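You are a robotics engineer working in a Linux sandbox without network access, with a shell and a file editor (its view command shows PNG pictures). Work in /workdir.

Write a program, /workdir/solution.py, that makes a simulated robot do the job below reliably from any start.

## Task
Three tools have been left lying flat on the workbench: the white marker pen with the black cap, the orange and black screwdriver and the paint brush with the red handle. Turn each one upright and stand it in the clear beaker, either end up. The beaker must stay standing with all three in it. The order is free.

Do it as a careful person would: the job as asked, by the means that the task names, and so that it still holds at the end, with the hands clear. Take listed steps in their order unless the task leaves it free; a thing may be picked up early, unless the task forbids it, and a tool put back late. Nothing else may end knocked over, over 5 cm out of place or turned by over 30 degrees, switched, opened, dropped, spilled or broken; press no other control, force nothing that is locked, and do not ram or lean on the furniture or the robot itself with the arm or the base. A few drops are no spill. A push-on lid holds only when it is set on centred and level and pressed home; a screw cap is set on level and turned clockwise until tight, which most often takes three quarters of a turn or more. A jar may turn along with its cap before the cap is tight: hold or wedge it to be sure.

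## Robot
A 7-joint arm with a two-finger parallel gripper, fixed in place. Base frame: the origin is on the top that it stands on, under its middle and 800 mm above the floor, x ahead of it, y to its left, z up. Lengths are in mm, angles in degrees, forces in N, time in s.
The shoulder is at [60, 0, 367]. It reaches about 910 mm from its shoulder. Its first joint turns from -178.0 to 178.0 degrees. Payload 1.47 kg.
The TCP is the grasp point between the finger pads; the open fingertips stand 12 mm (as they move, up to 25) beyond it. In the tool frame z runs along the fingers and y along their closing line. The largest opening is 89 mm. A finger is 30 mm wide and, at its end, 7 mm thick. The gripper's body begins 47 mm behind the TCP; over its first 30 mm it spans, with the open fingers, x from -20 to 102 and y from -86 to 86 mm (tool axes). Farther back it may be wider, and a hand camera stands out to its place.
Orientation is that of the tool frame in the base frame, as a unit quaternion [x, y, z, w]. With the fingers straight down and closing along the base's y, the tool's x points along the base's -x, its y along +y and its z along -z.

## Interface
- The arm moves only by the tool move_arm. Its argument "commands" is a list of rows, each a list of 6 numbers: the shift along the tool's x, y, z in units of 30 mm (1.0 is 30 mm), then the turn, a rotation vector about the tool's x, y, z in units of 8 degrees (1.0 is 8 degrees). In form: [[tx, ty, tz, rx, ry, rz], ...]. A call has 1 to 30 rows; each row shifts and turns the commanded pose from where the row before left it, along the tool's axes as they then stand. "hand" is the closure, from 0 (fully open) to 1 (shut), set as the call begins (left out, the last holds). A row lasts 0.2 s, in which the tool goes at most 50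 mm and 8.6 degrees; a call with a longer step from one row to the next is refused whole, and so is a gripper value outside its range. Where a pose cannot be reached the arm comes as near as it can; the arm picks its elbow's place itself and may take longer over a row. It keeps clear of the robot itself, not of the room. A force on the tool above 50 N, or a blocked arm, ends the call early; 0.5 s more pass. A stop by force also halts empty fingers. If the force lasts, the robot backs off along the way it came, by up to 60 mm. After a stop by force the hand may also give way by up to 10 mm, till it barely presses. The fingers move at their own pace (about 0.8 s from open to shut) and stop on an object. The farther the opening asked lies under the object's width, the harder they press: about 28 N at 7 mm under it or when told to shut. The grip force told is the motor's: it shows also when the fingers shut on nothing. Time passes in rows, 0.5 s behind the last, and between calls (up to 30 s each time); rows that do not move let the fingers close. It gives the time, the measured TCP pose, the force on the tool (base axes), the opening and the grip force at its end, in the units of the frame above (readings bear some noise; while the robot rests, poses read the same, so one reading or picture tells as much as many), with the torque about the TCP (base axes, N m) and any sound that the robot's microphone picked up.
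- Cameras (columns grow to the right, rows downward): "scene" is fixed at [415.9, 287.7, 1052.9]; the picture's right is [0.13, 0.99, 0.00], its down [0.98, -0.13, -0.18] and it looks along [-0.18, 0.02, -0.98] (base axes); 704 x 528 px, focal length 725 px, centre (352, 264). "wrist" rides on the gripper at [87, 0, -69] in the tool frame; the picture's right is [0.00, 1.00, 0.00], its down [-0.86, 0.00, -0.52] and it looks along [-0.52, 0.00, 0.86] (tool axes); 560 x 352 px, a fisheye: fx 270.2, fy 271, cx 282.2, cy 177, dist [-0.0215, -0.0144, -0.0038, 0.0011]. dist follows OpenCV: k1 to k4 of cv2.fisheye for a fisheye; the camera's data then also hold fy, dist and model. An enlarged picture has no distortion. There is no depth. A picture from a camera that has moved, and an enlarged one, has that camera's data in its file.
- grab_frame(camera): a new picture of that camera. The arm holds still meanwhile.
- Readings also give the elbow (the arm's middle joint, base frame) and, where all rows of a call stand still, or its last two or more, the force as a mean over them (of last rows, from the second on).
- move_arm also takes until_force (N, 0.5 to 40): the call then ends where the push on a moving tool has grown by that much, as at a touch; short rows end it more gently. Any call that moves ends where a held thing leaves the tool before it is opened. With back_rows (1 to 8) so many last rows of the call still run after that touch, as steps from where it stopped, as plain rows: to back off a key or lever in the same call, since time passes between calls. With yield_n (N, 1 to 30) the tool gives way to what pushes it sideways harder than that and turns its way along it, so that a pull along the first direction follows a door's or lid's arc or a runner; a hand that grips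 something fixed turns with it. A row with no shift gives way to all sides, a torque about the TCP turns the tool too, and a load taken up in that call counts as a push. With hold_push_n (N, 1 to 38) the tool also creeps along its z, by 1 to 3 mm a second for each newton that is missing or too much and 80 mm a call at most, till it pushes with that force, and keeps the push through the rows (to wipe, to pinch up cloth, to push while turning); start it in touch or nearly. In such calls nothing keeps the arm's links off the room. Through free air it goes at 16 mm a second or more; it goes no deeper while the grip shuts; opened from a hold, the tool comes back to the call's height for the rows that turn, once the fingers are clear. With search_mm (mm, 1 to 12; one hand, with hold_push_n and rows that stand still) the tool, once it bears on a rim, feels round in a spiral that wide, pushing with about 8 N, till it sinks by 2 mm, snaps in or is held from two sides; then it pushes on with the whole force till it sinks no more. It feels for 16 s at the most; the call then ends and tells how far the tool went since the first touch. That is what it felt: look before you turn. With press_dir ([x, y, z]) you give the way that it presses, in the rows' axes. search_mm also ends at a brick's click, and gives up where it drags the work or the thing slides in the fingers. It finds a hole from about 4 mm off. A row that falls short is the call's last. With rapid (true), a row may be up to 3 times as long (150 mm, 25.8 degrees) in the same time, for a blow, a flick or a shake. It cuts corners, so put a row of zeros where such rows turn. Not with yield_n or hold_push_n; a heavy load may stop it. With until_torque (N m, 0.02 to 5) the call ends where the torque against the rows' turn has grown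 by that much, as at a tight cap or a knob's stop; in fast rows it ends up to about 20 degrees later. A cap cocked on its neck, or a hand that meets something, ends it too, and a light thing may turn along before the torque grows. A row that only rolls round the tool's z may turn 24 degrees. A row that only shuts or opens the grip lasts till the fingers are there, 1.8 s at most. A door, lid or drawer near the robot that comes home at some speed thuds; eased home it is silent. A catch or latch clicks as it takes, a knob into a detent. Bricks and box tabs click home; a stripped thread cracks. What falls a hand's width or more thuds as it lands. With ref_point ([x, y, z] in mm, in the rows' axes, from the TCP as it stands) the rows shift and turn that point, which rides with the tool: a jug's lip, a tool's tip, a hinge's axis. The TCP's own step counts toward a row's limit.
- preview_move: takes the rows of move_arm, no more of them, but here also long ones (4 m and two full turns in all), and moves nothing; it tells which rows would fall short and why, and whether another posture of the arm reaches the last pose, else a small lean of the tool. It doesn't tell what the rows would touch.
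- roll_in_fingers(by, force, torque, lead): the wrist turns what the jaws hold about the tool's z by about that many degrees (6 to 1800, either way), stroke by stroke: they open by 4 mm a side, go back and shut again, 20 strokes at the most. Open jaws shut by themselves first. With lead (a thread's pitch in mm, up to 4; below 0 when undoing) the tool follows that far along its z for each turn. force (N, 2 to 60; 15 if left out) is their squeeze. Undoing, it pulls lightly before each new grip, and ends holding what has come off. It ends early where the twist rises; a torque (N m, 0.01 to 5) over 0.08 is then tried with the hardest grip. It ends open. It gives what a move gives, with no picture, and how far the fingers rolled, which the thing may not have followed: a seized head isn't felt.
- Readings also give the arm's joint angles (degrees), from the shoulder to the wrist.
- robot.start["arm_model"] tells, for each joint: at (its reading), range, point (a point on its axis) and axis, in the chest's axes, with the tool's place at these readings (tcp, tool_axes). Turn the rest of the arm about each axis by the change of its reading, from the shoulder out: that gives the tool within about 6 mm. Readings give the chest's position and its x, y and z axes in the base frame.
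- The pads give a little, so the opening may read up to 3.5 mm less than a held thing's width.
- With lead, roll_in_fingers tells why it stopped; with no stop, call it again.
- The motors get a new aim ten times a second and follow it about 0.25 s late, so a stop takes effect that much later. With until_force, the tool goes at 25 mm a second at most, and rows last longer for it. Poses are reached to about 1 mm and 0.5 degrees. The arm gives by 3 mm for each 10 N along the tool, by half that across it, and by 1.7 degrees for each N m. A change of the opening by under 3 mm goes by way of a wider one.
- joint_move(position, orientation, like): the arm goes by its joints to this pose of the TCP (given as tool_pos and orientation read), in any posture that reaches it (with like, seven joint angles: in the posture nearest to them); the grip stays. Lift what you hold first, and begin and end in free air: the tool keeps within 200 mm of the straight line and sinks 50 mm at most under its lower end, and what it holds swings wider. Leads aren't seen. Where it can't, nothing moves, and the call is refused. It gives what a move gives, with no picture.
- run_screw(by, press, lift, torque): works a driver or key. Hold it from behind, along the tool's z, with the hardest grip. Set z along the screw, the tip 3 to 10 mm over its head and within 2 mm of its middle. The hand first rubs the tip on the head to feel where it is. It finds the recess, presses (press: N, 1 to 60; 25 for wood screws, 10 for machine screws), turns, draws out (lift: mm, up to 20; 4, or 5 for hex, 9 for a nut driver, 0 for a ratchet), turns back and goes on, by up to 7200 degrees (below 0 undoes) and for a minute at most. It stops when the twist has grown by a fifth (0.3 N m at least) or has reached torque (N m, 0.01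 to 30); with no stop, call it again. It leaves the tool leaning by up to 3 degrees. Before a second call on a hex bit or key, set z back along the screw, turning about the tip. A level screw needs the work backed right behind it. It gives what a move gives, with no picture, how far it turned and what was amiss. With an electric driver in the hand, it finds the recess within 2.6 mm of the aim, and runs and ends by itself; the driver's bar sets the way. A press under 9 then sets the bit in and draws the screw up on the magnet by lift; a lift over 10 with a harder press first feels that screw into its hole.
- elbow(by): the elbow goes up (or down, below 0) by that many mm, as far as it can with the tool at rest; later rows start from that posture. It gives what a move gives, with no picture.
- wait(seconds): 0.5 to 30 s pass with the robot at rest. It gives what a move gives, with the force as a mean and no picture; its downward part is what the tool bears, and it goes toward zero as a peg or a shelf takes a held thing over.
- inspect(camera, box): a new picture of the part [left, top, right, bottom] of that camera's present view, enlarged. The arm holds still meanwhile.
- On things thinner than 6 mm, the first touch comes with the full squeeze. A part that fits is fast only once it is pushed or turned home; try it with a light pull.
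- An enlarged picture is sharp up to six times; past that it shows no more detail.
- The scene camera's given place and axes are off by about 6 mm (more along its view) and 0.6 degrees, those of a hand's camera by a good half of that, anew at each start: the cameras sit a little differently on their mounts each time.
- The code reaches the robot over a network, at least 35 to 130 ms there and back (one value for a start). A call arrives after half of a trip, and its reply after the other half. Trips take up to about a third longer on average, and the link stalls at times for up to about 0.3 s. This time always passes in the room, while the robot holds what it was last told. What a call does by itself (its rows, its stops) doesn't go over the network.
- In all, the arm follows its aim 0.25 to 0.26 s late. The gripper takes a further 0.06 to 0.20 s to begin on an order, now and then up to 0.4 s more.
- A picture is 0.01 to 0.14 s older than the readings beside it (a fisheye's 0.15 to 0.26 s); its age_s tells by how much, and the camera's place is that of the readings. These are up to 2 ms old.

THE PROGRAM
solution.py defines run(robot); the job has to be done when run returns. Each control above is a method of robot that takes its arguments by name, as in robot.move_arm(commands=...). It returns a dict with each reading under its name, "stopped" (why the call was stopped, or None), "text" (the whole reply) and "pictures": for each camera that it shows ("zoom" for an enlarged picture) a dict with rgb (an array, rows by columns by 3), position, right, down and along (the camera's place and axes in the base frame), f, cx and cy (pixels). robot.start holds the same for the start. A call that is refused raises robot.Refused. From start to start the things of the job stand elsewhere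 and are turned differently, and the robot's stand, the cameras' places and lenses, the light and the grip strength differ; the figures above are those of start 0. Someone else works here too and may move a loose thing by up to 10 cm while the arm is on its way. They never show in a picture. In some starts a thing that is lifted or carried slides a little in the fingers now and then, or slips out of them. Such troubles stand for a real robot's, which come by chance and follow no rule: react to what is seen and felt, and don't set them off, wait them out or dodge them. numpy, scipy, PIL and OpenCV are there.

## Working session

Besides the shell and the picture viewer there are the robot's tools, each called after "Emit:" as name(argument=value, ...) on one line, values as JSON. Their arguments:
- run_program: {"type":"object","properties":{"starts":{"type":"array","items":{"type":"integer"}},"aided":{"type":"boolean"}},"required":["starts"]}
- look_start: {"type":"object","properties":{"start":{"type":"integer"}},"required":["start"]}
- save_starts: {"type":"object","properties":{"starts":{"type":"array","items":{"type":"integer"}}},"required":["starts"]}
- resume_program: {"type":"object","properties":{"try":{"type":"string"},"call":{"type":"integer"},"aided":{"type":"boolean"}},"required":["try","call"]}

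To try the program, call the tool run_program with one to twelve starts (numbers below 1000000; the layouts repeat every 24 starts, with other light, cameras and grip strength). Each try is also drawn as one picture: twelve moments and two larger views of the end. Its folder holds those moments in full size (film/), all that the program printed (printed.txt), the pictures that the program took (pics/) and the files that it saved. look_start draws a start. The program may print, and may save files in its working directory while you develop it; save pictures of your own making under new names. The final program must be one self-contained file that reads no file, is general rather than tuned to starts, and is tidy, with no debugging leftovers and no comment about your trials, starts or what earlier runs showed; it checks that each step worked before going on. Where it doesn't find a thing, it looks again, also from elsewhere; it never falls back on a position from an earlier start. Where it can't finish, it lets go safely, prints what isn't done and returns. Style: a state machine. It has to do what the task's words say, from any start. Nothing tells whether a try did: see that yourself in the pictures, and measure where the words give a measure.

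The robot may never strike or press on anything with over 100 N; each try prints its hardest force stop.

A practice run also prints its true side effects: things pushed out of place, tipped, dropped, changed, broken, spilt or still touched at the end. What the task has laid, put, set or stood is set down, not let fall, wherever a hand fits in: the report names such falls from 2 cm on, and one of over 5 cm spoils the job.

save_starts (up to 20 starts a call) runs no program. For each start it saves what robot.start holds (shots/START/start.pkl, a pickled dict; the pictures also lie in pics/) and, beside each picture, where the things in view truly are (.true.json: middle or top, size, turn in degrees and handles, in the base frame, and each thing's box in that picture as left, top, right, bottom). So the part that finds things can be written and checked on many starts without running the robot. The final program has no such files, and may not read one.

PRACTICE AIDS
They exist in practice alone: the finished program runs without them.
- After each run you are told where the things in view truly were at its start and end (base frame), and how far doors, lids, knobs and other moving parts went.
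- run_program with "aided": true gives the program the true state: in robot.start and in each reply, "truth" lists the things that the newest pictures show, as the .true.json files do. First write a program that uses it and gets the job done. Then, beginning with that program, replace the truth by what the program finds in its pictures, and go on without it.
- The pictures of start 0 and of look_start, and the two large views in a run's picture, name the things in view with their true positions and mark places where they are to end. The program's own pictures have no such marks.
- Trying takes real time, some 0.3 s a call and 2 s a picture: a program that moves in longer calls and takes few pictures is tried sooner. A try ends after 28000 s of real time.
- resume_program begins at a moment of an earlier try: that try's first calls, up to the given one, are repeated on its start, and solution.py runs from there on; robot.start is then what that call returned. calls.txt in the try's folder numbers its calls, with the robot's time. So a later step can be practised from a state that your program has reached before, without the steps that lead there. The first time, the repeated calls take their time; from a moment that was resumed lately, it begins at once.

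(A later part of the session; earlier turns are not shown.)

```bash
cd /workdir && cat src/15_eyes.py src/20_bench.py src/30_arm.py
```

```text
def plain_side(view, centre):
    """1 if the room beside the bench is to the left of the picture's middle as seen from `centre`, else -1."""
    edges = np.hypot(*np.gradient(cv2.GaussianBlur(view.maps[..., LIGHT], (0, 0), 1.5))) > 0.02

    def busy(sense):
        angles = bearing(view.aim() - centre) + sense * np.arange(10, 70, 0.5)
        pixels = view.project(centre + np.arange(300, 750, 5.0)[:, None, None] * heading(angles))
        shown = view.shows(pixels)
        return view.sample(pixels, edges.astype(np.float32))[shown].mean() if shown.any() else 1.0

    return min((1, -1), key=busy)


class Eyes:
    """The two cameras, each with the correction that has been found for its mounting."""

    def __init__(self, robot):
        self.robot = robot
        self.scene_shift = np.zeros(3)
        self.wrist_correction = None

    def scene(self):
        view = View(self.robot.grab_frame(camera="scene")["pictures"]["scene"])
        view.camera = shifted(view.camera, self.scene_shift)
        return view

    def wrist(self, size):
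        """The middle of the wrist camera's view, `size` pixels square, enlarged."""
        box = [280 - size // 2, 175 - size // 2, 280 + size // 2, 175 + size // 2]
        return View(self.robot.inspect(camera="wrist", box=box)["pictures"]["zoom"], self.wrist_correction)

    def calibrate(self, views, centres):
        """Finds the wrist camera's mounting from views of the beaker. Gives the beaker's centre, or None."""
        def mounting(x):
            return Pose(x[2:5], rotation(x[5:]))

        def errors(x):
            return np.concatenate([misfit(view, np.r_[x[:2], 0] + points, found, compose(view.nominal, mounting(x)))
                                   for view, (points, found) in zip(views, edges)])

        x, spread = np.r_[np.mean(centres, 0)[:2], np.zeros(6)], np.array([3, 3, 5, 0.25, 0.25, 0.25])
        for reach, scale in ((3, 4), (3, 1), (2, 0.6)):
            edges = [beaker_edges(view, centre, reach) for view, centre in zip(views, centres)]
            if None in edges:
                return None
            weight = np.concatenate([found[2] for _, found in edges]) ** 2
            x = least_squares(lambda x: np.r_[weight * soften(errors(x), scale), x[2:] / spread], x).x
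            centres = [np.r_[x[:2], 0]] * len(views)
            for view in views:
                view.camera = compose(view.nominal, mounting(x))
        if np.abs(x[2:] / spread).max() > 4.5 or np.average(np.abs(errors(x)) < 1, weights=weight) < 0.7:
            return None
        self.wrist_correction = mounting(x)
        return centres[0]


class BenchMap:
    """Where the bench is bare and where other things stand on it, as seen in one picture.

    `known` are the outlines of the job's own things as (points, radii); they count as bare bench.
    """
    STEP = 3.0
    CLUTTER_HEIGHT = 62.0

    def __init__(self, view, known):
        self.grid = level_grid((100, 0), 900, self.STEP, 0.0)
        self.origin = self.grid[0, 0, :2]
        pixels = view.project(self.grid)
        seen = view.shows(pixels)
        colour = np.log(view.sample(pixels, cv2.GaussianBlur(view.rgb, (0, 0), 1.0)) + 15)
        slope = np.hypot(ndimage.sobel(colour, 0), ndimage.sobel(colour, 1)).max(2) / 32
        smooth = ndimage.binary_opening((slope < 0.025) & seen)

        covered = np.zeros(view.rgb.shape[:2], np.uint8)
        for points, radii in known:
            depth = (points - view.camera.p) @ view.camera.R[:, 2]
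            for pixel, size in zip(view.project(points), (radii + 12) * view.picture["f"] / depth):
                cv2.circle(covered, tuple(np.rint(pixel).astype(int).tolist()), int(size), 1, -1)
        covered = (view.sample(pixels, covered) > 0) & seen
        border = ndimage.binary_dilation(covered, iterations=4) & smooth & ~covered

        regions, count = ndimage.label(smooth & ~covered)
        labels = np.arange(count + 1)
        light = colour.mean(2)
        level = np.percentile(light[border], 60) if border.any() else np.inf
        beside = np.bincount(regions[border & (light > level - 0.3)], minlength=count + 1)
        bright = ndimage.mean(light, regions, labels) > level - 0.35
        bench = ((beside > 15) & bright & (labels > 0))[regions]
        floor = ((np.bincount(regions.ravel()) * self.STEP ** 2 > 60000) & ~bright & (labels > 0))[regions]
        floor = ndimage.binary_closing(floor, iterations=8) & ~bench
        nearest = ndimage.distance_transform_edt(~(bench | floor), return_distances=False, return_indices=True)
        bare = bench | covered & bench[tuple(nearest)]
        self.bare = bare | ndimage.binary_fill_holes(bare) & (light > level - 0.35) & ~ndimage.binary_opening(
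            ~bare, iterations=4)
        strange = (colour.min(2) < level - 0.7) & seen & ~(self.bare | floor | covered)
        self.clutter = ndimage.binary_opening(strange, iterations=2)
        self.room = ndimage.distance_transform_edt(self.bare) * self.STEP
        top = np.zeros(seen.shape, np.uint8)
        solid = cv2.findNonZero(np.uint8(ndimage.binary_opening(self.bare, iterations=5)))
        if solid is not None:
            cv2.fillConvexPoly(top, cv2.convexHull(solid), 1)
        self.inland = (ndimage.distance_transform_edt(top) - ndimage.distance_transform_edt(top == 0)) * self.STEP
        self.to_clutter = ndimage.distance_transform_edt(~self.clutter) * self.STEP

    def look_up(self, field, points):
        cells = np.clip(np.rint((points[..., :2] - self.origin) / self.STEP).astype(int), 0, len(field) - 1)
        return field[cells[..., 0], cells[..., 1]]


def tool_balls(tool, pose):
    """A row of spheres that covers a tool: centres and radii."""
    s = np.linspace(8, tool.length - 6, int(tool.length / 16))
    return along(pose, s), half_width(tool, s) + 1


def beaker_balls(centre):
    heights = np.linspace(0, RIM_HEIGHT, 6)
    return centre + np.outer(heights, UP), np.full(len(heights), RIM_RADIUS + 4)


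# ---------------------------------------------------------------- the arm

CAMERA = np.array([87.0, 0.0, -69.0])    # the wrist camera's place in the hand's frame
CAMERA_LEAN = 31.0                       # the hand's lean at which that camera looks straight down
FULL_OPENING = 89.0


def finger_reach(opening):
    """How far the fingertips stand beyond the TCP."""
    return float(np.interp(opening, (0, 22, 44, 67, 89), (25.4, 25.3, 23.7, 19.5, 12.0)))


def hand_axes(direction, lean):
    """Fingers down, closing across `direction`, the wrist leaning that way and the camera on the other side."""
    sin, cos = np.sin(np.radians(lean)), np.cos(np.radians(lean))
    x, z = sin * UP - cos * direction, -cos * UP - sin * direction
    return np.column_stack([x, np.cross(z, x), z])


def hand_balls(opening):
    """Spheres (x, y, z, radius) that cover the hand, its camera and the last link."""
    half = opening / 2
    middle = [(*CAMERA, 24), (70, 0, -95, 12), (50, 0, -120, 12), (0, 0, -65, 24), (0, 0, -125, 42),
              (0, 0, -165, 45), (0, 0, -205, 48), (0, 0, -247, 52), (0, 0, -275, 48)]
    side = np.array([(0, 35, -65, 24), (0, 25, -95, 32), (0, half / 2 + 42, -45, 20), (0, half + 14, -25, 17),
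                     (0, half + 5, -3, 12), (8, half + 3, 16, 6), (-8, half + 3, 16, 6)])
    return np.vstack([middle, side, side * [1, -1, 1, 1]])


def hand_in_view(hand, opening):
    """The spheres (centres, radii) of the gripper that the wrist camera has before it."""
    balls = hand_balls(opening)
    balls = balls[(balls[:, 2] > -70) & (balls[:, 0] < 20)]
    return hand.p + balls[:, :3] @ hand.R.T, balls[:, 3]


class Kinematics:
    """Forward and inverse kinematics for many postures at once, with the elbow kept up."""
    LOW = np.array([-165, -90, -175, 10, -130, 10, -170])
    HIGH = np.array([165, 100, 175, 175, 130, 165, 170])

    def __init__(self, start):
        model, chest = start["arm_model"], np.array(start["chest position"], float)
        self.at = np.array(model["at"], float)
        self.axes = unit(model["axis"])
        self.points = np.array(model["point"], float) + chest
        self.tcp = Pose(np.array(model["tcp"], float) + chest, np.array(model["tool_axes"], float).T)
        self.shoulder = self.points[0] * [1, 1, 0]

    def forward(self, q):
        """The hand's poses, and a point on each joint's axis and that axis."""
        R, shift = np.tile(np.eye(3), (len(q), 1, 1)), np.zeros((len(q), 3))
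        points, axes = [], []
        for point, axis, change in zip(self.points, self.axes, (q - self.at).T):
            points.append(R @ point + shift)
            axes.append(R @ axis)
            R = R @ rotation(np.outer(change, axis))
            shift = points[-1] - R @ point
        return Pose(R @ self.tcp.p + shift, R @ self.tcp.R), np.stack(points, 1), np.stack(axes, 1)

    def solve(self, poses, near=None):
        """Postures for these poses, and how many degrees each stays inside the easy range (below 0: not)."""
        p, R = poses
        if near is None:
            q = np.tile([0.0, 10, 0, 100, 0, 80, 0], (len(p), 1))
            q[:, 0] = bearing(p - 250 * R[:, :, 2] - self.shoulder)
            twist = self.forward(q)[0].R.transpose(0, 2, 1) @ R
            q[:, 6] = np.degrees(np.arctan2(twist[:, 1, 0] - twist[:, 0, 1], twist[:, 0, 0] + twist[:, 1, 1]))
        else:
            q = near.copy()
        free = [0, 1, 3, 4, 5, 6]
        for _ in range(22 if near is None else 7):
            hand, points, axes = self.forward(q)
            error = np.hstack([(p - hand.p) / 300, Rotation.from_matrix(R @ hand.R.transpose(0, 2, 1)).as_rotvec()])
            J = np.concatenate([np.cross(axes, hand.p[:, None] - points) / 300, axes], 2)[:, free]
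            step = np.linalg.solve(J @ J.transpose(0, 2, 1) + 1e-3 * np.eye(6), J @ error[..., None])[..., 0]
            q[:, free] += np.degrees(step / np.maximum(1, np.abs(step).max(1, keepdims=True) / 0.4))
        q = (q + 180) % 360 - 180 if near is None else q
        margin = np.minimum(q - self.LOW, self.HIGH - q).min(1)
        return q, np.where(np.linalg.norm(error, axis=1) < 0.002, margin, -180)

    def posture(self, pose):
        """As solve, for a single pose."""
        (q,), (margin,) = self.solve(stacked([pose]))
        return q, margin


class Surroundings:
    """What the arm must keep clear of: its own stand, the bench, the clutter on it and the job's things."""
    PLATE_MIDDLE, PLATE_HALF = np.array([0, 45, 0]), np.array([140, 175, 100])
    POSTS = ((60, 0, 72, 430), (-95, 175, 35, 1500))    # x, y, radius, top: the arm's foot and the camera's pole

    def __init__(self, kinematics, bench=None, beaker=None, things=()):
        self.kinematics, self.bench, self.things = kinematics, bench, list(things)
        self.posts = self.POSTS + (() if beaker is None else ((*beaker[:2], RIM_RADIUS + 4, RIM_HEIGHT + 2),))

    def balls(self, q, opening, load=None):
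        """Centres and radii of spheres that cover the hand, the forearm and the load, for each posture."""
        hand, points, axes = self.kinematics.forward(q)
        riding = hand_balls(opening) if load is None else np.vstack([hand_balls(opening), np.column_stack(load)])
        wrist, forearm, pin = points[:, 5], axes[:, 4], axes[:, 5]
        arm = np.stack([wrist, wrist + 65 * pin, wrist - 65 * pin, wrist - 100 * forearm, wrist - 200 * forearm], 1)
        centres = hand.p[:, None] + riding[:, :3] @ hand.R.transpose(0, 2, 1)
        return np.concatenate([centres, arm], 1), np.r_[riding[:, 3], 55, 50, 50, 60, 60]

    def clearance(self, q, opening, load=None, on_bench=False):
        """The least gap for each posture. With on_bench, the fingers and the load may touch the bench."""
        centres, radii = self.balls(q, opening, load)
        x, y, z = np.moveaxis(centres, 2, 0)
        gaps = [np.linalg.norm(np.maximum(np.abs(centres - self.PLATE_MIDDLE) - self.PLATE_HALF, 0), axis=2)]
        gaps += [np.hypot(np.maximum(np.hypot(x - px, y - py) - radius, 0), np.maximum(z - top, 0))
                 for px, py, radius, top in self.posts]
        gaps += [(np.linalg.norm(centres[:, :, None] - points, axis=3) - sizes).min(2) for points, sizes in self.things]
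        if self.bench is not None:
            gaps.append(np.hypot(self.bench.look_up(self.bench.to_clutter, centres),
                                 np.maximum(z - self.bench.CLUTTER_HEIGHT, 0)))
        if not on_bench:
            gaps.append(z)
        return (np.min(gaps, 0) - radii).min(1)

    def rate(self, plans, opening, load=None, on_bench=False):
        """For lists of poses that are run through in turn: the least joint margin and the least gap of each."""
        q, margin = self.kinematics.solve(stacked([pose for plan in plans for pose in plan]))
        gap = self.clearance(q, opening, load, on_bench)
        jump = np.abs(np.diff(q.reshape(len(plans), -1, 7), axis=1)).max((1, 2), initial=0)
        return np.where(jump < 90, margin.reshape(len(plans), -1).min(1), -180), gap.reshape(len(plans), -1).min(1)

    def route(self, start, goal, opening, load=None):
        """The hand's poses on a clear way between two postures, or None. A load is kept low and over the bench.

        The hand turns as it does when the joints move evenly. It rises at either end and on the way as needed.
        """
        count = int(np.abs(goal - start).max() / 3) + 3
        share = np.pad(np.linspace(0, 1, count), 4, "edge")
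        rise = np.pad(np.ones(count), 4, "linear_ramp")
        even = start + np.outer(share, goal - start)
        p, R = self.kinematics.forward(even)[0]
        straight = p[0] + np.outer(share, p[-1] - p[0])
        lifts = np.array([rise * (first + (last - first) * share) + middle * np.sin(np.pi * share)
                          for first, last, middle in product((0, 40, 90, 170), (0, 40, 120), (0, 50, 130))])
        ways = np.vstack([base + lifts[..., None] * UP for base in (p, straight)])
        q, margin = self.kinematics.solve(Pose(ways.reshape(-1, 3), np.tile(R, (len(ways), 1, 1))),
                                          np.tile(even, (len(ways), 1)))
        gap = self.clearance(q, opening, load).reshape(len(ways), -1)
        q, margin = q.reshape(len(ways), -1, 7), margin.reshape(len(ways), -1).min(1)

        def needed(most, slope):
            """So much room is asked for, but less near an end that is itself close to something."""
            return np.minimum(most, np.minimum(*(gap[0, end] - 4 + slope * np.abs(q - even[end]).max(2)
                                                 for end in (0, -1))))

        cost = 10 * np.maximum(needed(28, 0.7) - gap, 0).max(1) + np.tile(lifts.mean(1), 2) + 4 * np.maximum(-margin, 0)
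        if load is None:
            cost[len(lifts):] += 20
        else:
            inland = self.bench.look_up(self.bench.inland, ways + R @ load[0].mean(0))
            cost += ways[..., 2].mean(1) / 2 + 2 * np.maximum(70 - inland, 0).mean(1)
        usable = ((gap > needed(4, 0.2)).all(1) & (margin > min(margin[0], 0) - 4)
                  & (np.abs(np.diff(q, axis=1)).max((1, 2)) < 20))
        if not usable.any():
            return None
        return [Pose(*pose) for pose in zip(ways[np.argmin(np.where(usable, cost, np.inf))], R)]


class Blocked(Exception):
    """The arm did not get where it was sent."""


class Dropped(Exception):
    """The tool has left the fingers."""


class Arm:
    """The robot's calls, in terms of poses in the base frame."""

    def __init__(self, robot):
        self.robot, self.reading = robot, robot.start
        self.kinematics = Kinematics(robot.start)
        self.least_width = None    # while a tool is held: the opening under which it is gone

    @property
    def pose(self):
        return Pose(np.array(self.reading["tool_pos"], float),
                    Rotation.from_quat(self.reading["orientation"]).as_matrix())

    @property
    def posture(self):
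        return np.array(self.reading["joint angles"], float)

    @property
    def opening(self):
        return self.reading["gripper_width"]

    def _take(self, reading):
        self.reading = reading
        stopped = reading.get("stopped")
        if self.least_width is not None and (self.opening < self.least_width or "left the tool" in (stopped or "")):
            self.least_width = None
            raise Dropped
        return stopped

    def _rows(self, poses, step, turn):
        """Rows through these poses, in steps of about equal size."""
        p, R = stacked([self.pose, *poses])
        R = Rotation.from_matrix(R)
        effort = np.maximum(np.linalg.norm(np.diff(p, axis=0), axis=1) / step,
                            np.degrees((R[:-1].inv() * R[1:]).magnitude()) / turn)
        clock = np.r_[0, np.cumsum(effort + 1e-6)]
        ticks = np.linspace(0, clock[-1], int(clock[-1]) + 2)
        p, R = np.column_stack([np.interp(ticks, clock, c) for c in p.T]), Slerp(clock, R)(ticks)
        return np.hstack([R[:-1].inv().apply(np.diff(p, axis=0)) / 30,
                          (R[:-1].inv() * R[1:]).as_rotvec(degrees=True) / 8]).tolist()

    def follow(self, poses, step=35.0, turn=7.0, opening=None, touch=None):
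        """Runs through the poses. With `touch` (N) it may end early at a touch, and tells whether it did."""
        options = {} if opening is None else {"hand": float(np.clip(1 - opening / FULL_OPENING, 0, 1))}
        if touch is not None:
            options["until_force"] = touch
        rows = self._rows(poses, step, turn)
        for first in range(0, len(rows), 30):
            stopped = self._take(self.robot.move_arm(commands=rows[first:first + 30], **options))
            if stopped and touch is not None:
                return True
            if stopped:
                raise Blocked(stopped)
        if np.linalg.norm(self.pose.p - poses[-1].p) > 12 or angle_between(self.pose.R, poses[-1].R) > 4:
            raise Blocked("the arm fell short")
        return False

    def settle(self, pose):
        """Takes out what error a move has left."""
        for _ in range(3):
            if np.linalg.norm(self.pose.p - pose.p) < 0.6 and angle_between(self.pose.R, pose.R) < 0.3:
                return
            self.follow([pose], 10, 3)

    def travel(self, goal, surroundings, opening=None, load=None, step=45.0, turn=8.0):
        """Goes to a pose in free air by a clear way."""
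        there, margin = self.kinematics.posture(goal)
        if margin < -4:
            raise Blocked("out of reach")
        here = self.kinematics.solve(stacked([self.pose]), self.posture[None])[0][0]
        way = surroundings.route(here, there, max(self.opening, opening or 0), load)
        if way is None:
            raise Blocked("no clear way")
        self.follow(way + [goal], step, turn, opening)
        if np.abs(self.posture - there).max() > 25 and load is None:
            self.swing(goal, there)

    def swing(self, goal, posture):
        """Goes by the joints, which also puts the elbow where it is wanted."""
        stopped = self._take(self.robot.joint_move(
            position=goal.p.tolist(), orientation=Rotation.from_matrix(goal.R).as_quat().tolist(),
            like=posture.tolist()))
        if stopped:
            raise Blocked(stopped)

    def rest(self):
        self._take(self.robot.wait(seconds=0.5))

    def set_fingers(self, opening):
        self.least_width = None
        self.follow([self.pose], opening=opening)
```

```bash
cd /workdir && cat src/40_plans.py src/45_beaker.py
```

```text
# ---------------------------------------------------------------- plans

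# at: distance from the foot.  lean: of the wrist, along the tool and away from the camera.  roll: about the tool.
# flipped: the camera is on the side of the tool's top, not of its foot.
Grasp = namedtuple("Grasp", "at lean roll flipped")
LOOK_HEIGHT = 115.0


def grip_width(tool, at):
    return 2 * half_width(tool, at + np.linspace(-15, 15, 7)).max()


def open_width(tool, at):
    return grip_width(tool, at) + 18


def pad_depth(tool, grasp):
    """How far the pads' lowest corner can reach under the tool's axis and stay just off the bench."""
    roll = np.radians(abs(grasp.roll))
    return min((tool.rest - 1.3 - (open_width(tool, grasp.at) / 2 + 6) * np.sin(roll)) / np.cos(roll), 13.0)


def grasp_pose(tool, pose, grasp):
    """The hand's pose with the pads round a lying tool."""
    direction = pose.R[:, 0] * (-1 if grasp.flipped else 1)
    roll = rotation(pose.R[:, 0] * grasp.roll)
    R = roll @ hand_axes(direction, grasp.lean)
    depth, slope = pad_depth(tool, grasp), np.tan(np.radians(grasp.lean)) + 1e-9
    ahead = np.clip(depth * (1 / slope - slope) / 2, -14, 14)
    corner = along(pose, grasp.at) + ahead * direction - depth * roll @ UP
    return Pose(corner - R @ [-15 * np.sign(slope), 0, finger_reach(grip_width(tool, grasp.at))], R)


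def in_hand(tool, grasp):
    """A tool's pose in the hand's frame, as it is gripped."""
    pose = lying(tool, (0, 0), 0)
    return compose(inverse(grasp_pose(tool, pose, grasp)), Pose(pose.p, rotation([grasp.roll, 0, 0])))


def descent(hand):
    """The poses by which the hand comes down to a grasp, or goes up from it in reverse."""
    return [shifted(hand, height * UP) for height in (LOOK_HEIGHT, 70, 30, 0)]


def rate_grasps(tool, poses, grasps, surroundings):
    """Joint margins and gaps, by pose and grasp."""
    plans = [descent(grasp_pose(tool, pose, grasp)) for pose in poses for grasp in grasps]
    opening = max(open_width(tool, grasp.at) for grasp in grasps)
    margin, gap = surroundings.rate(plans, opening, on_bench=True)
    return margin.reshape(len(poses), -1), gap.reshape(len(poses), -1)


def raising_grasps(tool, leans):
    """The grasps from which a tool can be stood up, the best first."""
    grasps = [Grasp(tool.grip, lean, roll, False) for lean in leans for roll in (0, -5, 5, -12, 12)]
    return sorted((grasp for grasp in grasps if pad_depth(tool, grasp) > 4.5),
                  key=lambda grasp: abs(grasp.roll) / 2 - grasp.lean)


def plan_raising(tool, pose, surroundings, leans=(42, 36), least_gap=12):
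    """A grasp from which the tool can be stood up, or None."""
    grasps = raising_grasps(tool, leans)
    (margin,), (gap,) = rate_grasps(tool, [pose], grasps, surroundings)
    easy = (margin > 4) & (gap > least_gap)
    return grasps[np.argmax(easy)] if easy.any() else None


def free_spots(tool, surroundings, count=150):
    """Poses in which the tool would lie well clear on bare bench, the roomiest first."""
    bench = surroundings.bench
    middles = bench.grid[::6, ::6][bench.room[::6, ::6] > 40]
    distance = np.linalg.norm(middles - surroundings.kinematics.shoulder, axis=1)
    middles = middles[(distance > 300) & (distance < 680)]
    angles = np.arange(0, 360, 15.0)
    s = np.linspace(0, tool.length, 9)
    points = middles[:, None, None] + (s - tool.length / 2)[:, None] * heading(angles)[:, None]
    room = bench.look_up(bench.room, points)
    for x, y, radius, _ in surroundings.posts:
        room = np.minimum(room, np.hypot(points[..., 0] - x, points[..., 1] - y) - radius - 15)
    for centres, radii in surroundings.things:
        room = np.minimum(room, (np.linalg.norm(points[..., None, :2] - centres[:, :2], axis=-1) - radii).min(-1))
    room = (room - half_width(tool, s)).min(2)
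    ranked = np.argsort(-room.ravel())[:int((room > 12).sum())]
    spread = ranked[np.unique((np.linspace(0, 1, count) ** 2 * (len(ranked) - 1)).astype(int))] if len(ranked) else []
    return [(lying(tool, middles[i // len(angles)], angles[i % len(angles)]), room.flat[i]) for i in spread]


def plan_laying(tool, pose, grasps, merits, surroundings):
    """One of these grasps, and a place to which it can bring the tool to be stood up from there; or None."""
    spots = free_spots(tool, surroundings)
    if not grasps or not spots:
        return None
    places, room = zip(*spots)
    next_margin, next_gap = rate_grasps(tool, places, raising_grasps(tool, (42,)), surroundings)
    ease = np.where((next_margin > 7) & (next_gap > 18),
                    np.minimum(next_margin, 20) / 2 + np.minimum(next_gap, 40) / 2, -np.inf).max(1)
    ease += np.minimum(room, 55) - [np.linalg.norm(along(place, tool.length / 2) - along(pose, tool.length / 2)) / 30
                                    + angle_between(place.R, pose.R) / 20 for place in places]
    good = [i for i in np.argsort(-ease)[:24] if np.isfinite(ease[i])]
    if not good:
        return None
    margin, gap = rate_grasps(tool, [places[i] for i in good], grasps, surroundings)
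    total = np.where((margin > 3) & (gap > 12), ease[good][:, None] + merits, -np.inf)
    place, grasp = np.unravel_index(np.argmax(total), total.shape)
    return (grasps[grasp], places[good[place]]) if np.isfinite(total.max()) else None


def plan_relaying(tool, pose, surroundings):
    """A grasp and a new place for a tool that cannot be stood up from where it lies, or None."""
    grasps, merits = [], []
    for rank, at in enumerate(tool.balance):
        some = [Grasp(at, *choice) for choice in product((-38, -25, -12, 0, 12, 25, 38), (-15, -7, 0, 7, 15), (False, True))]
        some = [grasp for grasp in some if pad_depth(tool, grasp) > 3.5]
        (margin,), (gap,) = rate_grasps(tool, [pose], some, surroundings)
        cost = [abs(grasp.lean) / 5 + abs(grasp.roll) / 2 + 6 * rank for grasp in some]
        grasps += some
        merits += list(np.where((margin > -2) & (gap > -3), np.minimum(margin, 15) + np.minimum(gap, 20) - cost, -np.inf))
    usable = [i for i in np.argsort(merits)[::-1][:16] if np.isfinite(merits[i])]
    return plan_laying(tool, pose, [grasps[i] for i in usable], [merits[i] for i in usable], surroundings)


def camera_at(point, angle, lean=CAMERA_LEAN):
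    """The hand's pose with its camera at this point. With less lean, the view swings from down toward `angle`."""
    R = hand_axes(heading(angle), lean)
    return Pose(point - R @ CAMERA, R)


def watching(beaker, side):
    """The hand's pose for a view into the beaker from that side."""
    return camera_at(beaker + 205 * heading(side) + 280 * UP, side + 180, -15)


# ---------------------------------------------------------------- room in the beaker

def swept_section(tool, distance):
    """Half width and half thickness, where the part that goes into the beaker counts as thick as it gets."""
    thickest = np.where(distance < RIM_HEIGHT, 33.0, distance)
    return half_width(tool, thickest), half_width(tool, thickest, thickness=True)


def room_in_beaker(tool, poses, contents):
    """The gaps to the wall and the contents of a tool standing in these poses: the least, and that at the mouth."""
    s = np.r_[np.linspace(8, 92, 6), np.arange(104, tool.length, 14.0)]
    width, radii = swept_section(tool, s)
    across = np.outer([-1, 1], width - radii)
    local = np.column_stack([np.tile(s, 2), across.ravel(), np.zeros(across.size)])
    centres, radii = poses.p[..., None, :] + local @ np.swapaxes(poses.R, -1, -2), np.tile(radii, 2)
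    gaps = np.where(local[:, 0] < RIM_HEIGHT, BORE_RADIUS - np.linalg.norm(centres[..., :2], axis=-1), np.inf)
    for other, pose in contents.items():
        nearest = np.clip((centres - pose.p) @ pose.R[:, 0], 0, other.length)
        size = swept_section(other, nearest - 10)[0]
        gaps = np.minimum(gaps, np.linalg.norm(centres - along(pose, nearest), axis=-1) - size)
    gaps = gaps - radii
    return gaps.min(-1), gaps[..., np.abs(local[:, 0] - RIM_HEIGHT) < 20].min(-1)


def roomiest_line(tool, contents, side):
    """The line (x, y at the floor; x, y at the mouth) with most room for the tool, that room and the line's merit."""
    def rooms(lines):
        return room_in_beaker(tool, standing(lines[..., :2], lines[..., 2:], side), contents)

    def merit(lines, _=None):
        least, mouth = rooms(lines)
        return least + mouth / 2 - np.linalg.norm(lines[..., :2] - lines[..., 2:], axis=-1) / 20

    line = climb(merit, np.tile(np.random.default_rng(0).uniform(-24, 24, (400, 2)), 2), 4.0)
    return line, rooms(line)[0], merit(line)


def most_room(tool, contents):
    return max(roomiest_line(tool, contents, side)[1] for side in (range(0, 180, 20) if tool is BRUSH else [0]))


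def ways_to_rest(tool, line, side, contents):
    """Ways (lists of lines) from the line of entry to a steady place at the wall that leaves room for the next tool."""
    foot, mouth = line[:2], line[2:]
    wall = BORE_RADIUS - swept_section(tool, np.array(50.0))[1] - 0.5

    def fits(trial):
        return room_in_beaker(tool, standing(trial[:2], trial[2:], side), contents)[0] > 0

    if not contents:
        return [[np.tile(-(wall + 1) * heading(side)[:2], 2)]]
    if tool is not MARKER:
        return [[line]]
    ways = []
    for sense in (1, -1):
        way = [line]
        for turn in np.arange(0, 150, 4.0):
            trial = (wall - 0.5) * heading(bearing(mouth) + sense * np.array([max(turn - 38, 0), turn]))[:, :2].ravel()
            if turn > 20 and not fits(trial):
                break
            way.append(trial)
        ways.append(way[::-1][::4][::-1])
    return ways


Insertion = namedtuple("Insertion", "side line way")


def hand_for(line, side, beaker, held, height=0.0):
    """The hand's pose with the held tool on this line, drawn up along it by `height`."""
    pose = standing(line[:2], line[2:], side)
    return compose(Pose(beaker + along(pose, height), pose.R), inverse(held))


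def plan_insertion(tool, held, beaker, contents, surroundings, sides):
    """The side, line and way to rest that suit both the beaker's contents and the arm, or None."""
    entries = [roomiest_line(tool, contents, side) for side in (sides if tool is BRUSH else sides[:1])]
    options, plans, scores = [], [], []
    for side, (line, _, merit) in zip(sides, cycle(entries)):
        for way in ways_to_rest(tool, line, side, contents):
            rest = hand_for(way[-1], side, beaker, held)
            options.append(Insertion(side, line, way))
            plans.append([hand_for(line, side, beaker, held, height) for height in (110, 55, 0)]
                         + [rest, shifted(rest, 80 * heading(side))])
            scores.append(3 * merit + len(way) / 2)
    margin, gap = surroundings.rate(plans, grip_width(tool, tool.grip) + 8)
    scores += np.minimum(margin, 25) / 3 + np.minimum(gap, 8)
    if not contents:    # the later tools come from about the same side, and lower
        around = [[shifted(hand_for(np.zeros(4), side + by, beaker, held), -10 * UP) for by in (-45, -20, 0, 20, 45)]
                  for side in sides]
        later_margin, later_gap = surroundings.rate(around, 30)
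        scores += np.clip(later_margin, -20, 25) / 2 + np.minimum(later_gap, 12) / 2
    scores = np.where((margin > 2) & (gap > -9), scores, -np.inf)
    return options[np.argmax(scores)] if np.isfinite(scores.max()) else None




def plan_taking_out(tool, pose, held, beaker, surroundings):
    """The side from which the hand can take hold of a standing tool, and the line that it stands on; or None."""
    line = np.r_[pose.p[:2], at_mouth(pose)]
    sides = bearing(pose.R[:, 2]) + np.arange(0, 360, 180 if tool is BRUSH else 15)
    plans = [[shifted(hand_for(line, side, beaker, held), by * heading(side)) for by in (80, 30)]
             + [hand_for(line, side, beaker, held, height) for height in (0, 55, 115)] for side in sides]
    margin, gap = surroundings.rate(plans, open_width(tool, tool.grip))
    scores = np.where((margin > 2) & (gap > -7), np.minimum(margin, 25) / 3 + np.minimum(gap, 8), -np.inf)
    return Insertion(sides[np.argmax(scores)], line, []) if np.isfinite(scores.max()) else None
```

```bash
cd /workdir && head -c 29000 src/50_job.py
```

```text
# ---------------------------------------------------------------- the job

class Unsure(Exception):
    """The wrist camera does not show how the tool sits in the fingers."""


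class Job:
    """The state machine. Each state is a method that returns the next state, or None at the end."""
    MOST_PICKS = 8       # for each tool
    MOST_STEPS = 300

    def __init__(self, robot):
        self.robot, self.arm, self.eyes = robot, Arm(robot), Eyes(robot)
        first = View(robot.start["pictures"]["scene"])
        self.work_area = first.aim()
        self.plain_side = plain_side(first, self.arm.kinematics.shoulder)
        self.bench = self.beaker = None
        self.lying, self.stood = {}, {}    # poses: on the bench, and about the beaker's centre
        self.unseen = set()                # tools that should be in the beaker but did not show there
        self.mistaken = []                 # (tool, pose) where a closer look showed no such tool
        self.given_up = {}
        self.picks, self.misses = Counter(), Counter()
        self.picked_from = {}
        self.tool = self.grasp = self.place = self.insertion = None
        self.held = None                   # the pose of the tool in the hand's frame, while it is held
        self.side = 0.0                    # the side of the beaker from which the last tool went in

    def run(self):
        state, steps = self.survey, 0
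        while state is not None:
            steps += 1
            if steps == self.MOST_STEPS:
                state = self.give_up
            try:
                state = state()
            except Dropped:
                print(f"The {self.tool.name} has slipped out of the fingers.")
                state = self.after_drop
            except Unsure:
                print(f"The {self.tool.name} does not sit in the fingers as it should.")
                state = self.after_block
            except (Blocked, self.robot.Refused) as trouble:
                print(f"The arm is held up: {trouble}")
                self.misses["block"] += 1
                state = (self.after_block if self.misses["block"] < 10 else
                         self.give_up if self.misses["block"] < 13 else self.report)

    # -------- what is where

    def wanted(self):
        return [tool for tool in TOOLS if tool not in self.stood and tool not in self.given_up]

    def contents(self, without=None):
        """Spheres that cover the tools in the beaker."""
        return [tool_balls(tool, shifted(pose, self.beaker)) for tool, pose in self.stood.items() if tool is not without]

    def surroundings(self, without=None):
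        things = [tool_balls(tool, pose) for tool, pose in self.lying.items() if tool is not without]
        return Surroundings(self.arm.kinematics, self.bench, self.beaker, things + self.contents(without))

    def look(self, size=340):
        """A steady, enlarged view from the wrist. The held tool's pose in the hand is taken from it."""
        self.arm.rest()
        view, hand = self.eyes.wrist(size), self.arm.pose
        blockers = [hand_in_view(hand, self.arm.opening)]
        if self.held is not None:
            gripped = compose(hand, in_hand(self.tool, self.grasp))
            pose, quality = find_held(view, self.tool, gripped, compose(hand, self.held), self.grasp.at)
            if quality < LIKELY:
                raise Unsure
            self.held = compose(inverse(hand), pose)
            blockers.append(tool_balls(self.tool, pose))
        return view.behind(blockers)

    def spot_beaker(self, view, reach):
        """The beaker's centre in this view, within reach of where it was last; or None."""
        contents = [tool_balls(tool, pose) for tool, pose in self.stood.items()]
        fits = find_beaker(view, view.aim() if self.beaker is None else self.beaker, reach, contents)
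        if self.beaker is not None:
            centre, quality = fit_beaker([view], self.beaker, (8, 4, 2), contents)
            fits.append((centre, quality + 0.12))
        centre, quality = max(fits, key=lambda fit: fit[1], default=(None, 0))
        return centre if quality > LIKELY else None

    def spot_lying(self, view, tool, reach, skip=()):
        """A lying tool's pose in this view: where it was last, or else within reach of there; or None."""
        last = self.lying.get(tool)
        if last is not None:
            pose, quality = fit_lying(view, tool, last, (10, 5, 2))
            if quality > SURE:
                return pose
        for pose, quality in find_lying(view, tool, view.aim() if last is None else along(last, tool.length / 2), reach):
            if quality > SURE and all(displacement(tool, pose, place) > 20 for other, place in skip if other is tool):
                return pose
        return None

    def note_lying(self, tool, pose):
        if pose is None:
            self.lying.pop(tool, None)
        else:
            self.lying[tool] = pose
            self.stood.pop(tool, None)
            self.unseen.discard(tool)

    def spot_contents(self, views):
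        """Brings the poses of the tools in the beaker up to date, the last one first. Gives those not seen."""
        unseen = set()
        for tool, expected in reversed(list(self.stood.items())):
            pose, quality = find_standing([view.behind(self.contents(without=tool)) for view in views],
                                          tool, self.beaker, expected)
            if quality > LIKELY:
                self.stood[tool] = pose
            else:
                unseen.add(tool)
        return unseen

    def close(self):
        """Closes the fingers. Tells whether they have stopped at the tool's width."""
        self.arm.set_fingers(0)
        if -4 < self.arm.opening - grip_width(self.tool, self.grasp.at) < 5:
            self.arm.least_width, self.held = 0.6 * self.arm.opening, in_hand(self.tool, self.grasp)
        return self.held is not None

    def park(self, turn):
        """Folds the arm away beside the bench, out of the scene camera's way."""
        kinematics, around = self.arm.kinematics, self.surroundings()
        middle = bearing(self.work_area - kinematics.shoulder)
        q = np.array([[middle + self.plain_side * by, -22, 0, 132, 0, 70, 0] for by in np.linspace(turn, 0, 12)])
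        q = q[np.argmax(around.clearance(q, FULL_OPENING) > 25)]
        hand = kinematics.forward(q[None])[0]
        goal = Pose(hand.p[0], hand.R[0])
        if self.bench is None and self.arm.pose.p[2] > 300:
            self.arm.swing(goal, q)
        else:
            self.arm.travel(goal, around)

    # -------- states: finding things

    def survey(self):
        """Looks over the bench with the scene camera."""
        self.park(25 if self.misses["survey"] % 2 else 45)
        view = self.eyes.scene()
        beaker = self.spot_beaker(view, 500 if self.beaker is None else 160)
        if beaker is None and self.unseen == set(self.stood):
            self.beaker, self.stood, self.unseen = None, {}, set()
        elif beaker is not None and (self.beaker is None or np.linalg.norm(beaker - self.beaker) > 8):
            self.beaker = beaker
        for tool in self.wanted() + list(self.unseen):
            self.note_lying(tool, self.spot_lying(view, tool, 500, self.mistaken))
        known = [tool_balls(tool, pose) for tool, pose in self.lying.items()] + self.contents()
        self.bench = BenchMap(view, known + ([] if self.beaker is None else [beaker_balls(self.beaker)]))
        if self.beaker is None or any(tool not in self.lying for tool in self.wanted()):
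            self.misses["survey"] += 1
            return self.survey if self.misses["survey"] % 2 else self.search
        self.misses["survey"] = 0
        return self.check if self.stood else self.choose

    def search(self):
        """Looks for what is missing with the wrist camera, from several places over the bench."""
        shoulder = self.arm.kinematics.shoulder
        middle = bearing(self.work_area - shoulder)
        for reach, turn in ((480, 0), (330, 0), (640, 0), (560, -22), (400, -35), (560, 22), (400, 35)):
            missing = [tool for tool in self.wanted() + list(self.unseen) if tool not in self.lying]
            if not missing and self.beaker is not None:
                break
            goal = camera_at(shoulder + reach * heading(middle + turn) + 420 * UP, middle + turn + 180)
            if self.arm.kinematics.posture(goal)[1] < 0:
                continue
            self.arm.travel(goal, self.surroundings(), FULL_OPENING)
            view = self.look()
            if self.beaker is None:
                self.beaker = self.spot_beaker(view, 300)
            for tool in missing:
                self.note_lying(tool, self.spot_lying(view, tool, 300))
        for tool in self.wanted():
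            if self.beaker is None or tool not in self.lying:
                self.given_up[tool] = "the beaker was not found" if self.beaker is None else "it was not found"
        return self.check if self.stood else self.choose

    def calibrate(self):
        """Looks at the beaker from several headings, which shows how both cameras sit."""
        middle = bearing(self.beaker - self.arm.kinematics.shoulder)
        views, centres = [], []
        for turn, lean in ((90, CAMERA_LEAN), (180, -10), (270, CAMERA_LEAN)):
            back = np.tan(np.radians(CAMERA_LEAN - lean)) * 170 * heading(middle + turn)
            goal = camera_at(self.beaker + (RIM_HEIGHT + 180) * UP - back, middle + turn, lean)
            if self.arm.kinematics.posture(goal)[1] < 0:
                continue
            self.arm.travel(goal, self.surroundings(), FULL_OPENING)
            view = self.look()
            centre = self.spot_beaker(view, 140)
            if centre is not None:
                if views and np.linalg.norm(centre - self.beaker) > 20:    # it has been moved
                    views = []
                    break
                views.append(view)
                centres.append(centre)
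                self.beaker = centre
        centre = self.eyes.calibrate(views, centres) if len(views) > 1 else None
        if centre is None:
            self.misses["calibrate"] += 1
            return self.survey
        self.beaker = centre
        self.park(45)
        seen_at = self.spot_beaker(self.eyes.scene(), 40)
        if seen_at is not None and np.linalg.norm(centre - seen_at) < 35:
            self.eyes.scene_shift += centre - seen_at
        return self.survey

    # -------- states: picking up

    def choose(self):
        """Picks the next tool and its grasp: to stand it up from where it lies, or first to lay it elsewhere."""
        if self.wanted() and self.eyes.wrist_correction is None and self.misses["calibrate"] < 4:
            return self.calibrate
        for tool in self.wanted():
            if self.picks[tool] >= self.MOST_PICKS:
                self.given_up[tool] = "too many attempts failed"
                continue
            if self.stood and self.misses["room"] < 4 and most_room(tool, self.stood) < tool.least_room:
                self.misses["room"] += 1
                return self.take_out
            around, pose = self.surroundings(without=tool), self.lying[tool]
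            grasp, place = plan_raising(tool, pose, around), None
            if grasp is None:
                grasp, place = (plan_relaying(tool, pose, around)
                                or (plan_raising(tool, pose, around, (42, 36, 30), 0), None))
            if grasp is not None:
                self.tool, self.grasp, self.place = tool, grasp, place
                return self.approach
        self.given_up.update({tool: "the hand cannot get at it" for tool in self.wanted()})
        return self.finish

    def approach(self):
        """Looks at the tool from just above, and comes down round it."""
        tool, expected = self.tool, self.lying[self.tool]
        self.picks[tool] += 0.25
        above = descent(grasp_pose(tool, expected, self.grasp))[0]
        self.arm.travel(above, self.surroundings(), open_width(tool, self.grasp.at))
        pose = self.spot_lying(self.look(), tool, 130)
        if pose is None:
            self.mistaken.append((tool, self.lying.pop(tool)))
            return self.survey
        self.lying[tool] = pose
        if displacement(tool, expected, pose) > 9:
            return self.choose
        hand = grasp_pose(tool, pose, self.grasp)
        self.arm.follow(descent(hand)[1:2])
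        touched = self.arm.follow([shifted(hand, 2 * UP)], 5, touch=6)
        seen = None if touched else self.spot_lying(self.look(), tool, 110)
        if seen is None or displacement(tool, pose, seen) > 6:
            self.arm.follow([shifted(self.arm.pose, LOOK_HEIGHT * UP)])
            return self.survey
        self.lying[tool] = seen
        return self.grip

    def grip(self):
        """Closes the fingers, makes sure of the tool's width and lifts it."""
        tool, grasp, pose = self.tool, self.grasp, self.lying[self.tool]
        self.picks[tool] += 0.75
        hand, self.picked_from[tool] = grasp_pose(tool, pose, grasp), pose
        self.arm.settle(hand)
        if not self.close():
            return self.let_go
        del self.lying[tool]
        self.arm.follow([shifted(hand, 12 * UP)], 6)
        self.arm.follow([shifted(hand, 80 * UP)], 18)
        if self.place is not None:
            return self.lay_down
        self.look()
        return self.carry

    def lay_down(self):
        """Lays the held tool in its new place."""
        hand = grasp_pose(self.tool, self.place, self.grasp)
        load = tool_balls(self.tool, self.held)
        self.arm.travel(shifted(hand, 80 * UP), self.surroundings(), load=load, step=30, turn=6)
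        self.arm.follow([shifted(hand, 45 * UP)], 15)
        if not self.arm.follow([shifted(hand, 8 * UP)], 5, touch=7):
            self.arm.follow([shifted(hand, -UP)], 2, touch=4)
        self.lying[self.tool] = self.place
        return self.let_go

    def put_back(self):
        """Finds a place on the bench for the held tool, for a new try from there."""
        origin = self.picked_from[self.tool]
        _, self.place = plan_laying(self.tool, origin, [self.grasp], [0], self.surroundings()) or (None, origin)
        return self.lay_down

    def let_go(self):
        """Opens the fingers on the bench and goes up."""
        self.held = None
        self.arm.set_fingers(open_width(self.tool, self.grasp.at))
        self.arm.follow([shifted(self.arm.pose, 25 * UP)], 8)
        self.arm.follow([shifted(self.arm.pose, 95 * UP)])
        return self.survey

    # -------- states: standing a tool in the beaker

    def carry(self):
        """Turns the tool upright beside the beaker and looks at both."""
        tool, around = self.tool, self.surroundings()
        plan = plan_insertion(tool, self.held, self.beaker, self.stood, around, np.arange(0, 360, 15.0))
        if plan is None:
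            return self.put_back
        spots = [75 * heading(plan.side) + by * heading(plan.side + 90) for by in (-62, 62)]
        goals = [hand_for(np.tile(spot[:2], 2), plan.side, self.beaker, self.held, 108) for spot in spots]
        margin, gap = around.rate([[goal] for goal in goals], self.arm.opening)
        room = self.bench.look_up(self.bench.room, self.beaker + np.array(spots))
        goal = goals[np.argmax(np.minimum(margin, 12) + np.minimum(gap, 20) + np.minimum(room, 40) / 3)]
        self.arm.travel(goal, around, load=tool_balls(tool, self.held), step=30, turn=6)
        beaker = self.spot_beaker(self.look(), 130)
        if beaker is None:
            return self.put_back
        moved, self.beaker = np.linalg.norm(beaker - self.beaker), beaker
        if moved > 15:
            return self.put_back if self.stood else self.carry_again
        sides = plan.side + np.arange(-30, 31, 7.5)
        self.insertion = plan_insertion(tool, self.held, beaker, self.stood, self.surroundings(), sides)
        return self.carry_again if self.insertion is None else self.aim

    def carry_again(self):
        """Tries the same once more, but not for ever."""
        self.misses[self.tool] += 1
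        return self.carry if self.misses[self.tool] % 3 else self.put_back

    def on_line(self, height):
        """The hand's pose with the tool on its line of entry, its foot this high above the beaker's floor."""
        return hand_for(self.insertion.line, self.insertion.side, self.beaker, self.held, height)

    def aim(self):
        """Brings the tool over the beaker's mouth and makes sure that the beaker is still there."""
        self.arm.follow([shifted(self.on_line(112), 45 * heading(self.insertion.side)), self.on_line(112)], 12, 4)
        beaker = self.spot_beaker(self.look(), 130)
        if beaker is None or np.linalg.norm(beaker - self.beaker) > 8:
            return self.carry_again
        self.beaker, self.side = (self.beaker + beaker) / 2, self.insertion.side
        self.arm.settle(self.on_line(102))
        return self.insert

    def insert(self):
        """Lowers the tool along its line, by feel, until it is just above the beaker's floor."""
        for height, step in ((72, 2.0), (6, 3.5)):
            goal = self.on_line(height)
            if self.arm.follow([goal], step, touch=2.5) and self.arm.follow([goal], 1.5, touch=2.5):
                break
        beaker = self.spot_beaker(self.look(), 130)
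        pose = compose(self.arm.pose, self.held)
        if beaker is None or np.linalg.norm(at_mouth(pose) - beaker[:2]) > BORE_RADIUS or pose.p[2] > FLOOR_HEIGHT + 14:
            print(f"The {self.tool.name} has not reached the beaker's floor.")
            return self.withdraw
        self.beaker = beaker
        return self.release

    def withdraw(self):
        """Draws the tool out of the beaker and away from it."""
        pose = compose(self.arm.pose, self.held)
        self.arm.follow([shifted(self.arm.pose, max(116 - pose.p[2], 1) * pose.R[:, 0])], 6)
        self.arm.follow([shifted(self.arm.pose, 60 * heading(self.side))], 15)
        return self.put_back

    def release(self):
        """Moves the tool to where it is to stay, sets it on the floor and lets go of it."""
        tool, (side, _, way) = self.tool, self.insertion
        height = compose(self.arm.pose, self.held).p[2] - FLOOR_HEIGHT + 3
        self.arm.follow([shifted(self.arm.pose, 3 * UP)]
                        + [hand_for(line, side, self.beaker, self.held, height) for line in way], 3, 1.5)
        self.arm.follow([hand_for(way[-1], side, self.beaker, self.held, -5)], 1.0, touch=2)
        self.stood[tool] = shifted(compose(self.arm.pose, self.held), -self.beaker)
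        return self.draw_back

    def draw_back(self):
        """Opens the fingers and draws them back from the standing tool."""
        self.held, self.misses["check"] = None, 0
        self.arm.set_fingers(grip_width(self.tool, self.tool.grip) + (22 if self.tool is BRUSH else 10))
        self.arm.follow([shifted(self.arm.pose, 35 * heading(self.side) + 6 * UP)], 6)
        self.arm.follow([shifted(self.arm.pose, 55 * heading(self.side) + 15 * UP)], 20)
        return self.survey

    def take_out(self):
        """Takes hold of the tool that went in last, because it stands in the way of the next one."""
        self.tool = tool = list(self.stood)[-1]
        self.grasp = raising_grasps(tool, (42,))[0]
        held = in_hand(tool, self.grasp)
        self.insertion = plan_taking_out(tool, self.stood[tool], held, self.beaker, self.surroundings(without=tool))
        if self.insertion is None or tool in self.unseen:
            return self.choose
        self.side, line, _ = self.insertion
        hand = hand_for(line, self.side, self.beaker, held)
        self.arm.travel(shifted(hand, 80 * heading(self.side)), self.surroundings(), open_width(tool, tool.grip))
        self.arm.follow([shifted(hand, 35 * heading(self.side))], 15)
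        if self.arm.follow([hand], 4, touch=3) or not self.close():
            return self.draw_back
        del self.stood[tool]
        self.arm.follow([shifted(self.arm.pose, 8 * UP)], 4)
        self.look()
        return self.withdraw

    def check(self):
        """Looks into the beaker from two sides or more, till all that should be in it has shown."""
        views, self.unseen = [], set(self.stood)
        for turn in (-40, 40, -100, 100, 0, -70, 70, 180):
            goal = watching(self.beaker, self.side + turn)
            (margin,), (gap,) = self.surroundings().rate([[goal]], FULL_OPENING)
            if margin < 2 or gap < 10:
                continue
            self.arm.travel(goal, self.surroundings(), FULL_OPENING)
            view = self.look(250)
            beaker = self.spot_beaker(view, 130)
            if beaker is None:
                continue
            views = views + [view] if np.linalg.norm(beaker - self.beaker) < 8 else [view]
            self.beaker = fit_beaker(views, beaker, (3, 2), [tool_balls(*item) for item in self.stood.items()])[0]
            if len(views) > 1:
                self.unseen = self.spot_contents(views)
                if not self.unseen or len(views) > 3:
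                    break
        self.misses["check"] = self.misses["check"] + 1 if self.unseen else 0
        return {1: self.survey, 2: self.search}.get(self.misses["check"], self.choose)

    # -------- states: trouble, and the end

    def after_drop(self):
        """Draws the empty hand back. A tool lost upright near the beaker may have fallen into it."""
        pose, self.held = compose(self.arm.pose, self.held), None
        if pose.R[2, 0] > 0.8 and np.linalg.norm((pose.p - self.beaker)[:2]) < 70:
            self.side = bearing(pose.R[:, 2])
            self.stood[self.tool] = standing(np.zeros(2), np.zeros(2), self.side)
            self.unseen.add(self.tool)
        self.arm.set_fingers(open_width(self.tool, self.grasp.at))
        self.arm.follow([shifted(self.arm.pose, -110 * self.arm.pose.R[:, 2])], 10)
        return self.survey

    def after_block(self):
        """Goes up, clear of whatever was in the way."""
        self.arm.rest()
        lowest = self.arm.pose.p[2] if self.held is None else compose(self.arm.pose, self.held).p[2]
        self.arm.follow([shifted(self.arm.pose, np.clip(150 - lowest, 25, 130) * UP)], 10)
        return self.survey if self.held is None else self.put_back

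    def give_up(self):
        """Lays down what is still in the hand, right below it."""
        self.given_up.update({tool: "too much went wrong" for tool in self.wanted()})
        if self.held is None:
            return self.finish
        below = lying(self.tool, self.arm.pose.p, bearing(self.arm.pose.R[:, 1]) - 90 + 180 * self.grasp.flipped)
        hand = grasp_pose(self.tool, below, self.grasp)
        self.arm.follow([Pose(self.arm.pose.p, hand.R)], 15, 4)
        self.arm.follow([hand], 5, touch=6)
        return self.let_go

    def finish(self):
        self.park(45)
        return self.report

    def report(self):
        for tool in TOOLS:
            if tool in self.unseen:
                print(f"The {tool.name} was put in the beaker, but the last look did not show it there.")
            elif tool not in self.stood:
                print(f"Not done: the {tool.name} is not in the beaker; {self.given_up.get(tool, 'the arm is stuck')}.")


def run(robot):
    Job(robot).run()
```

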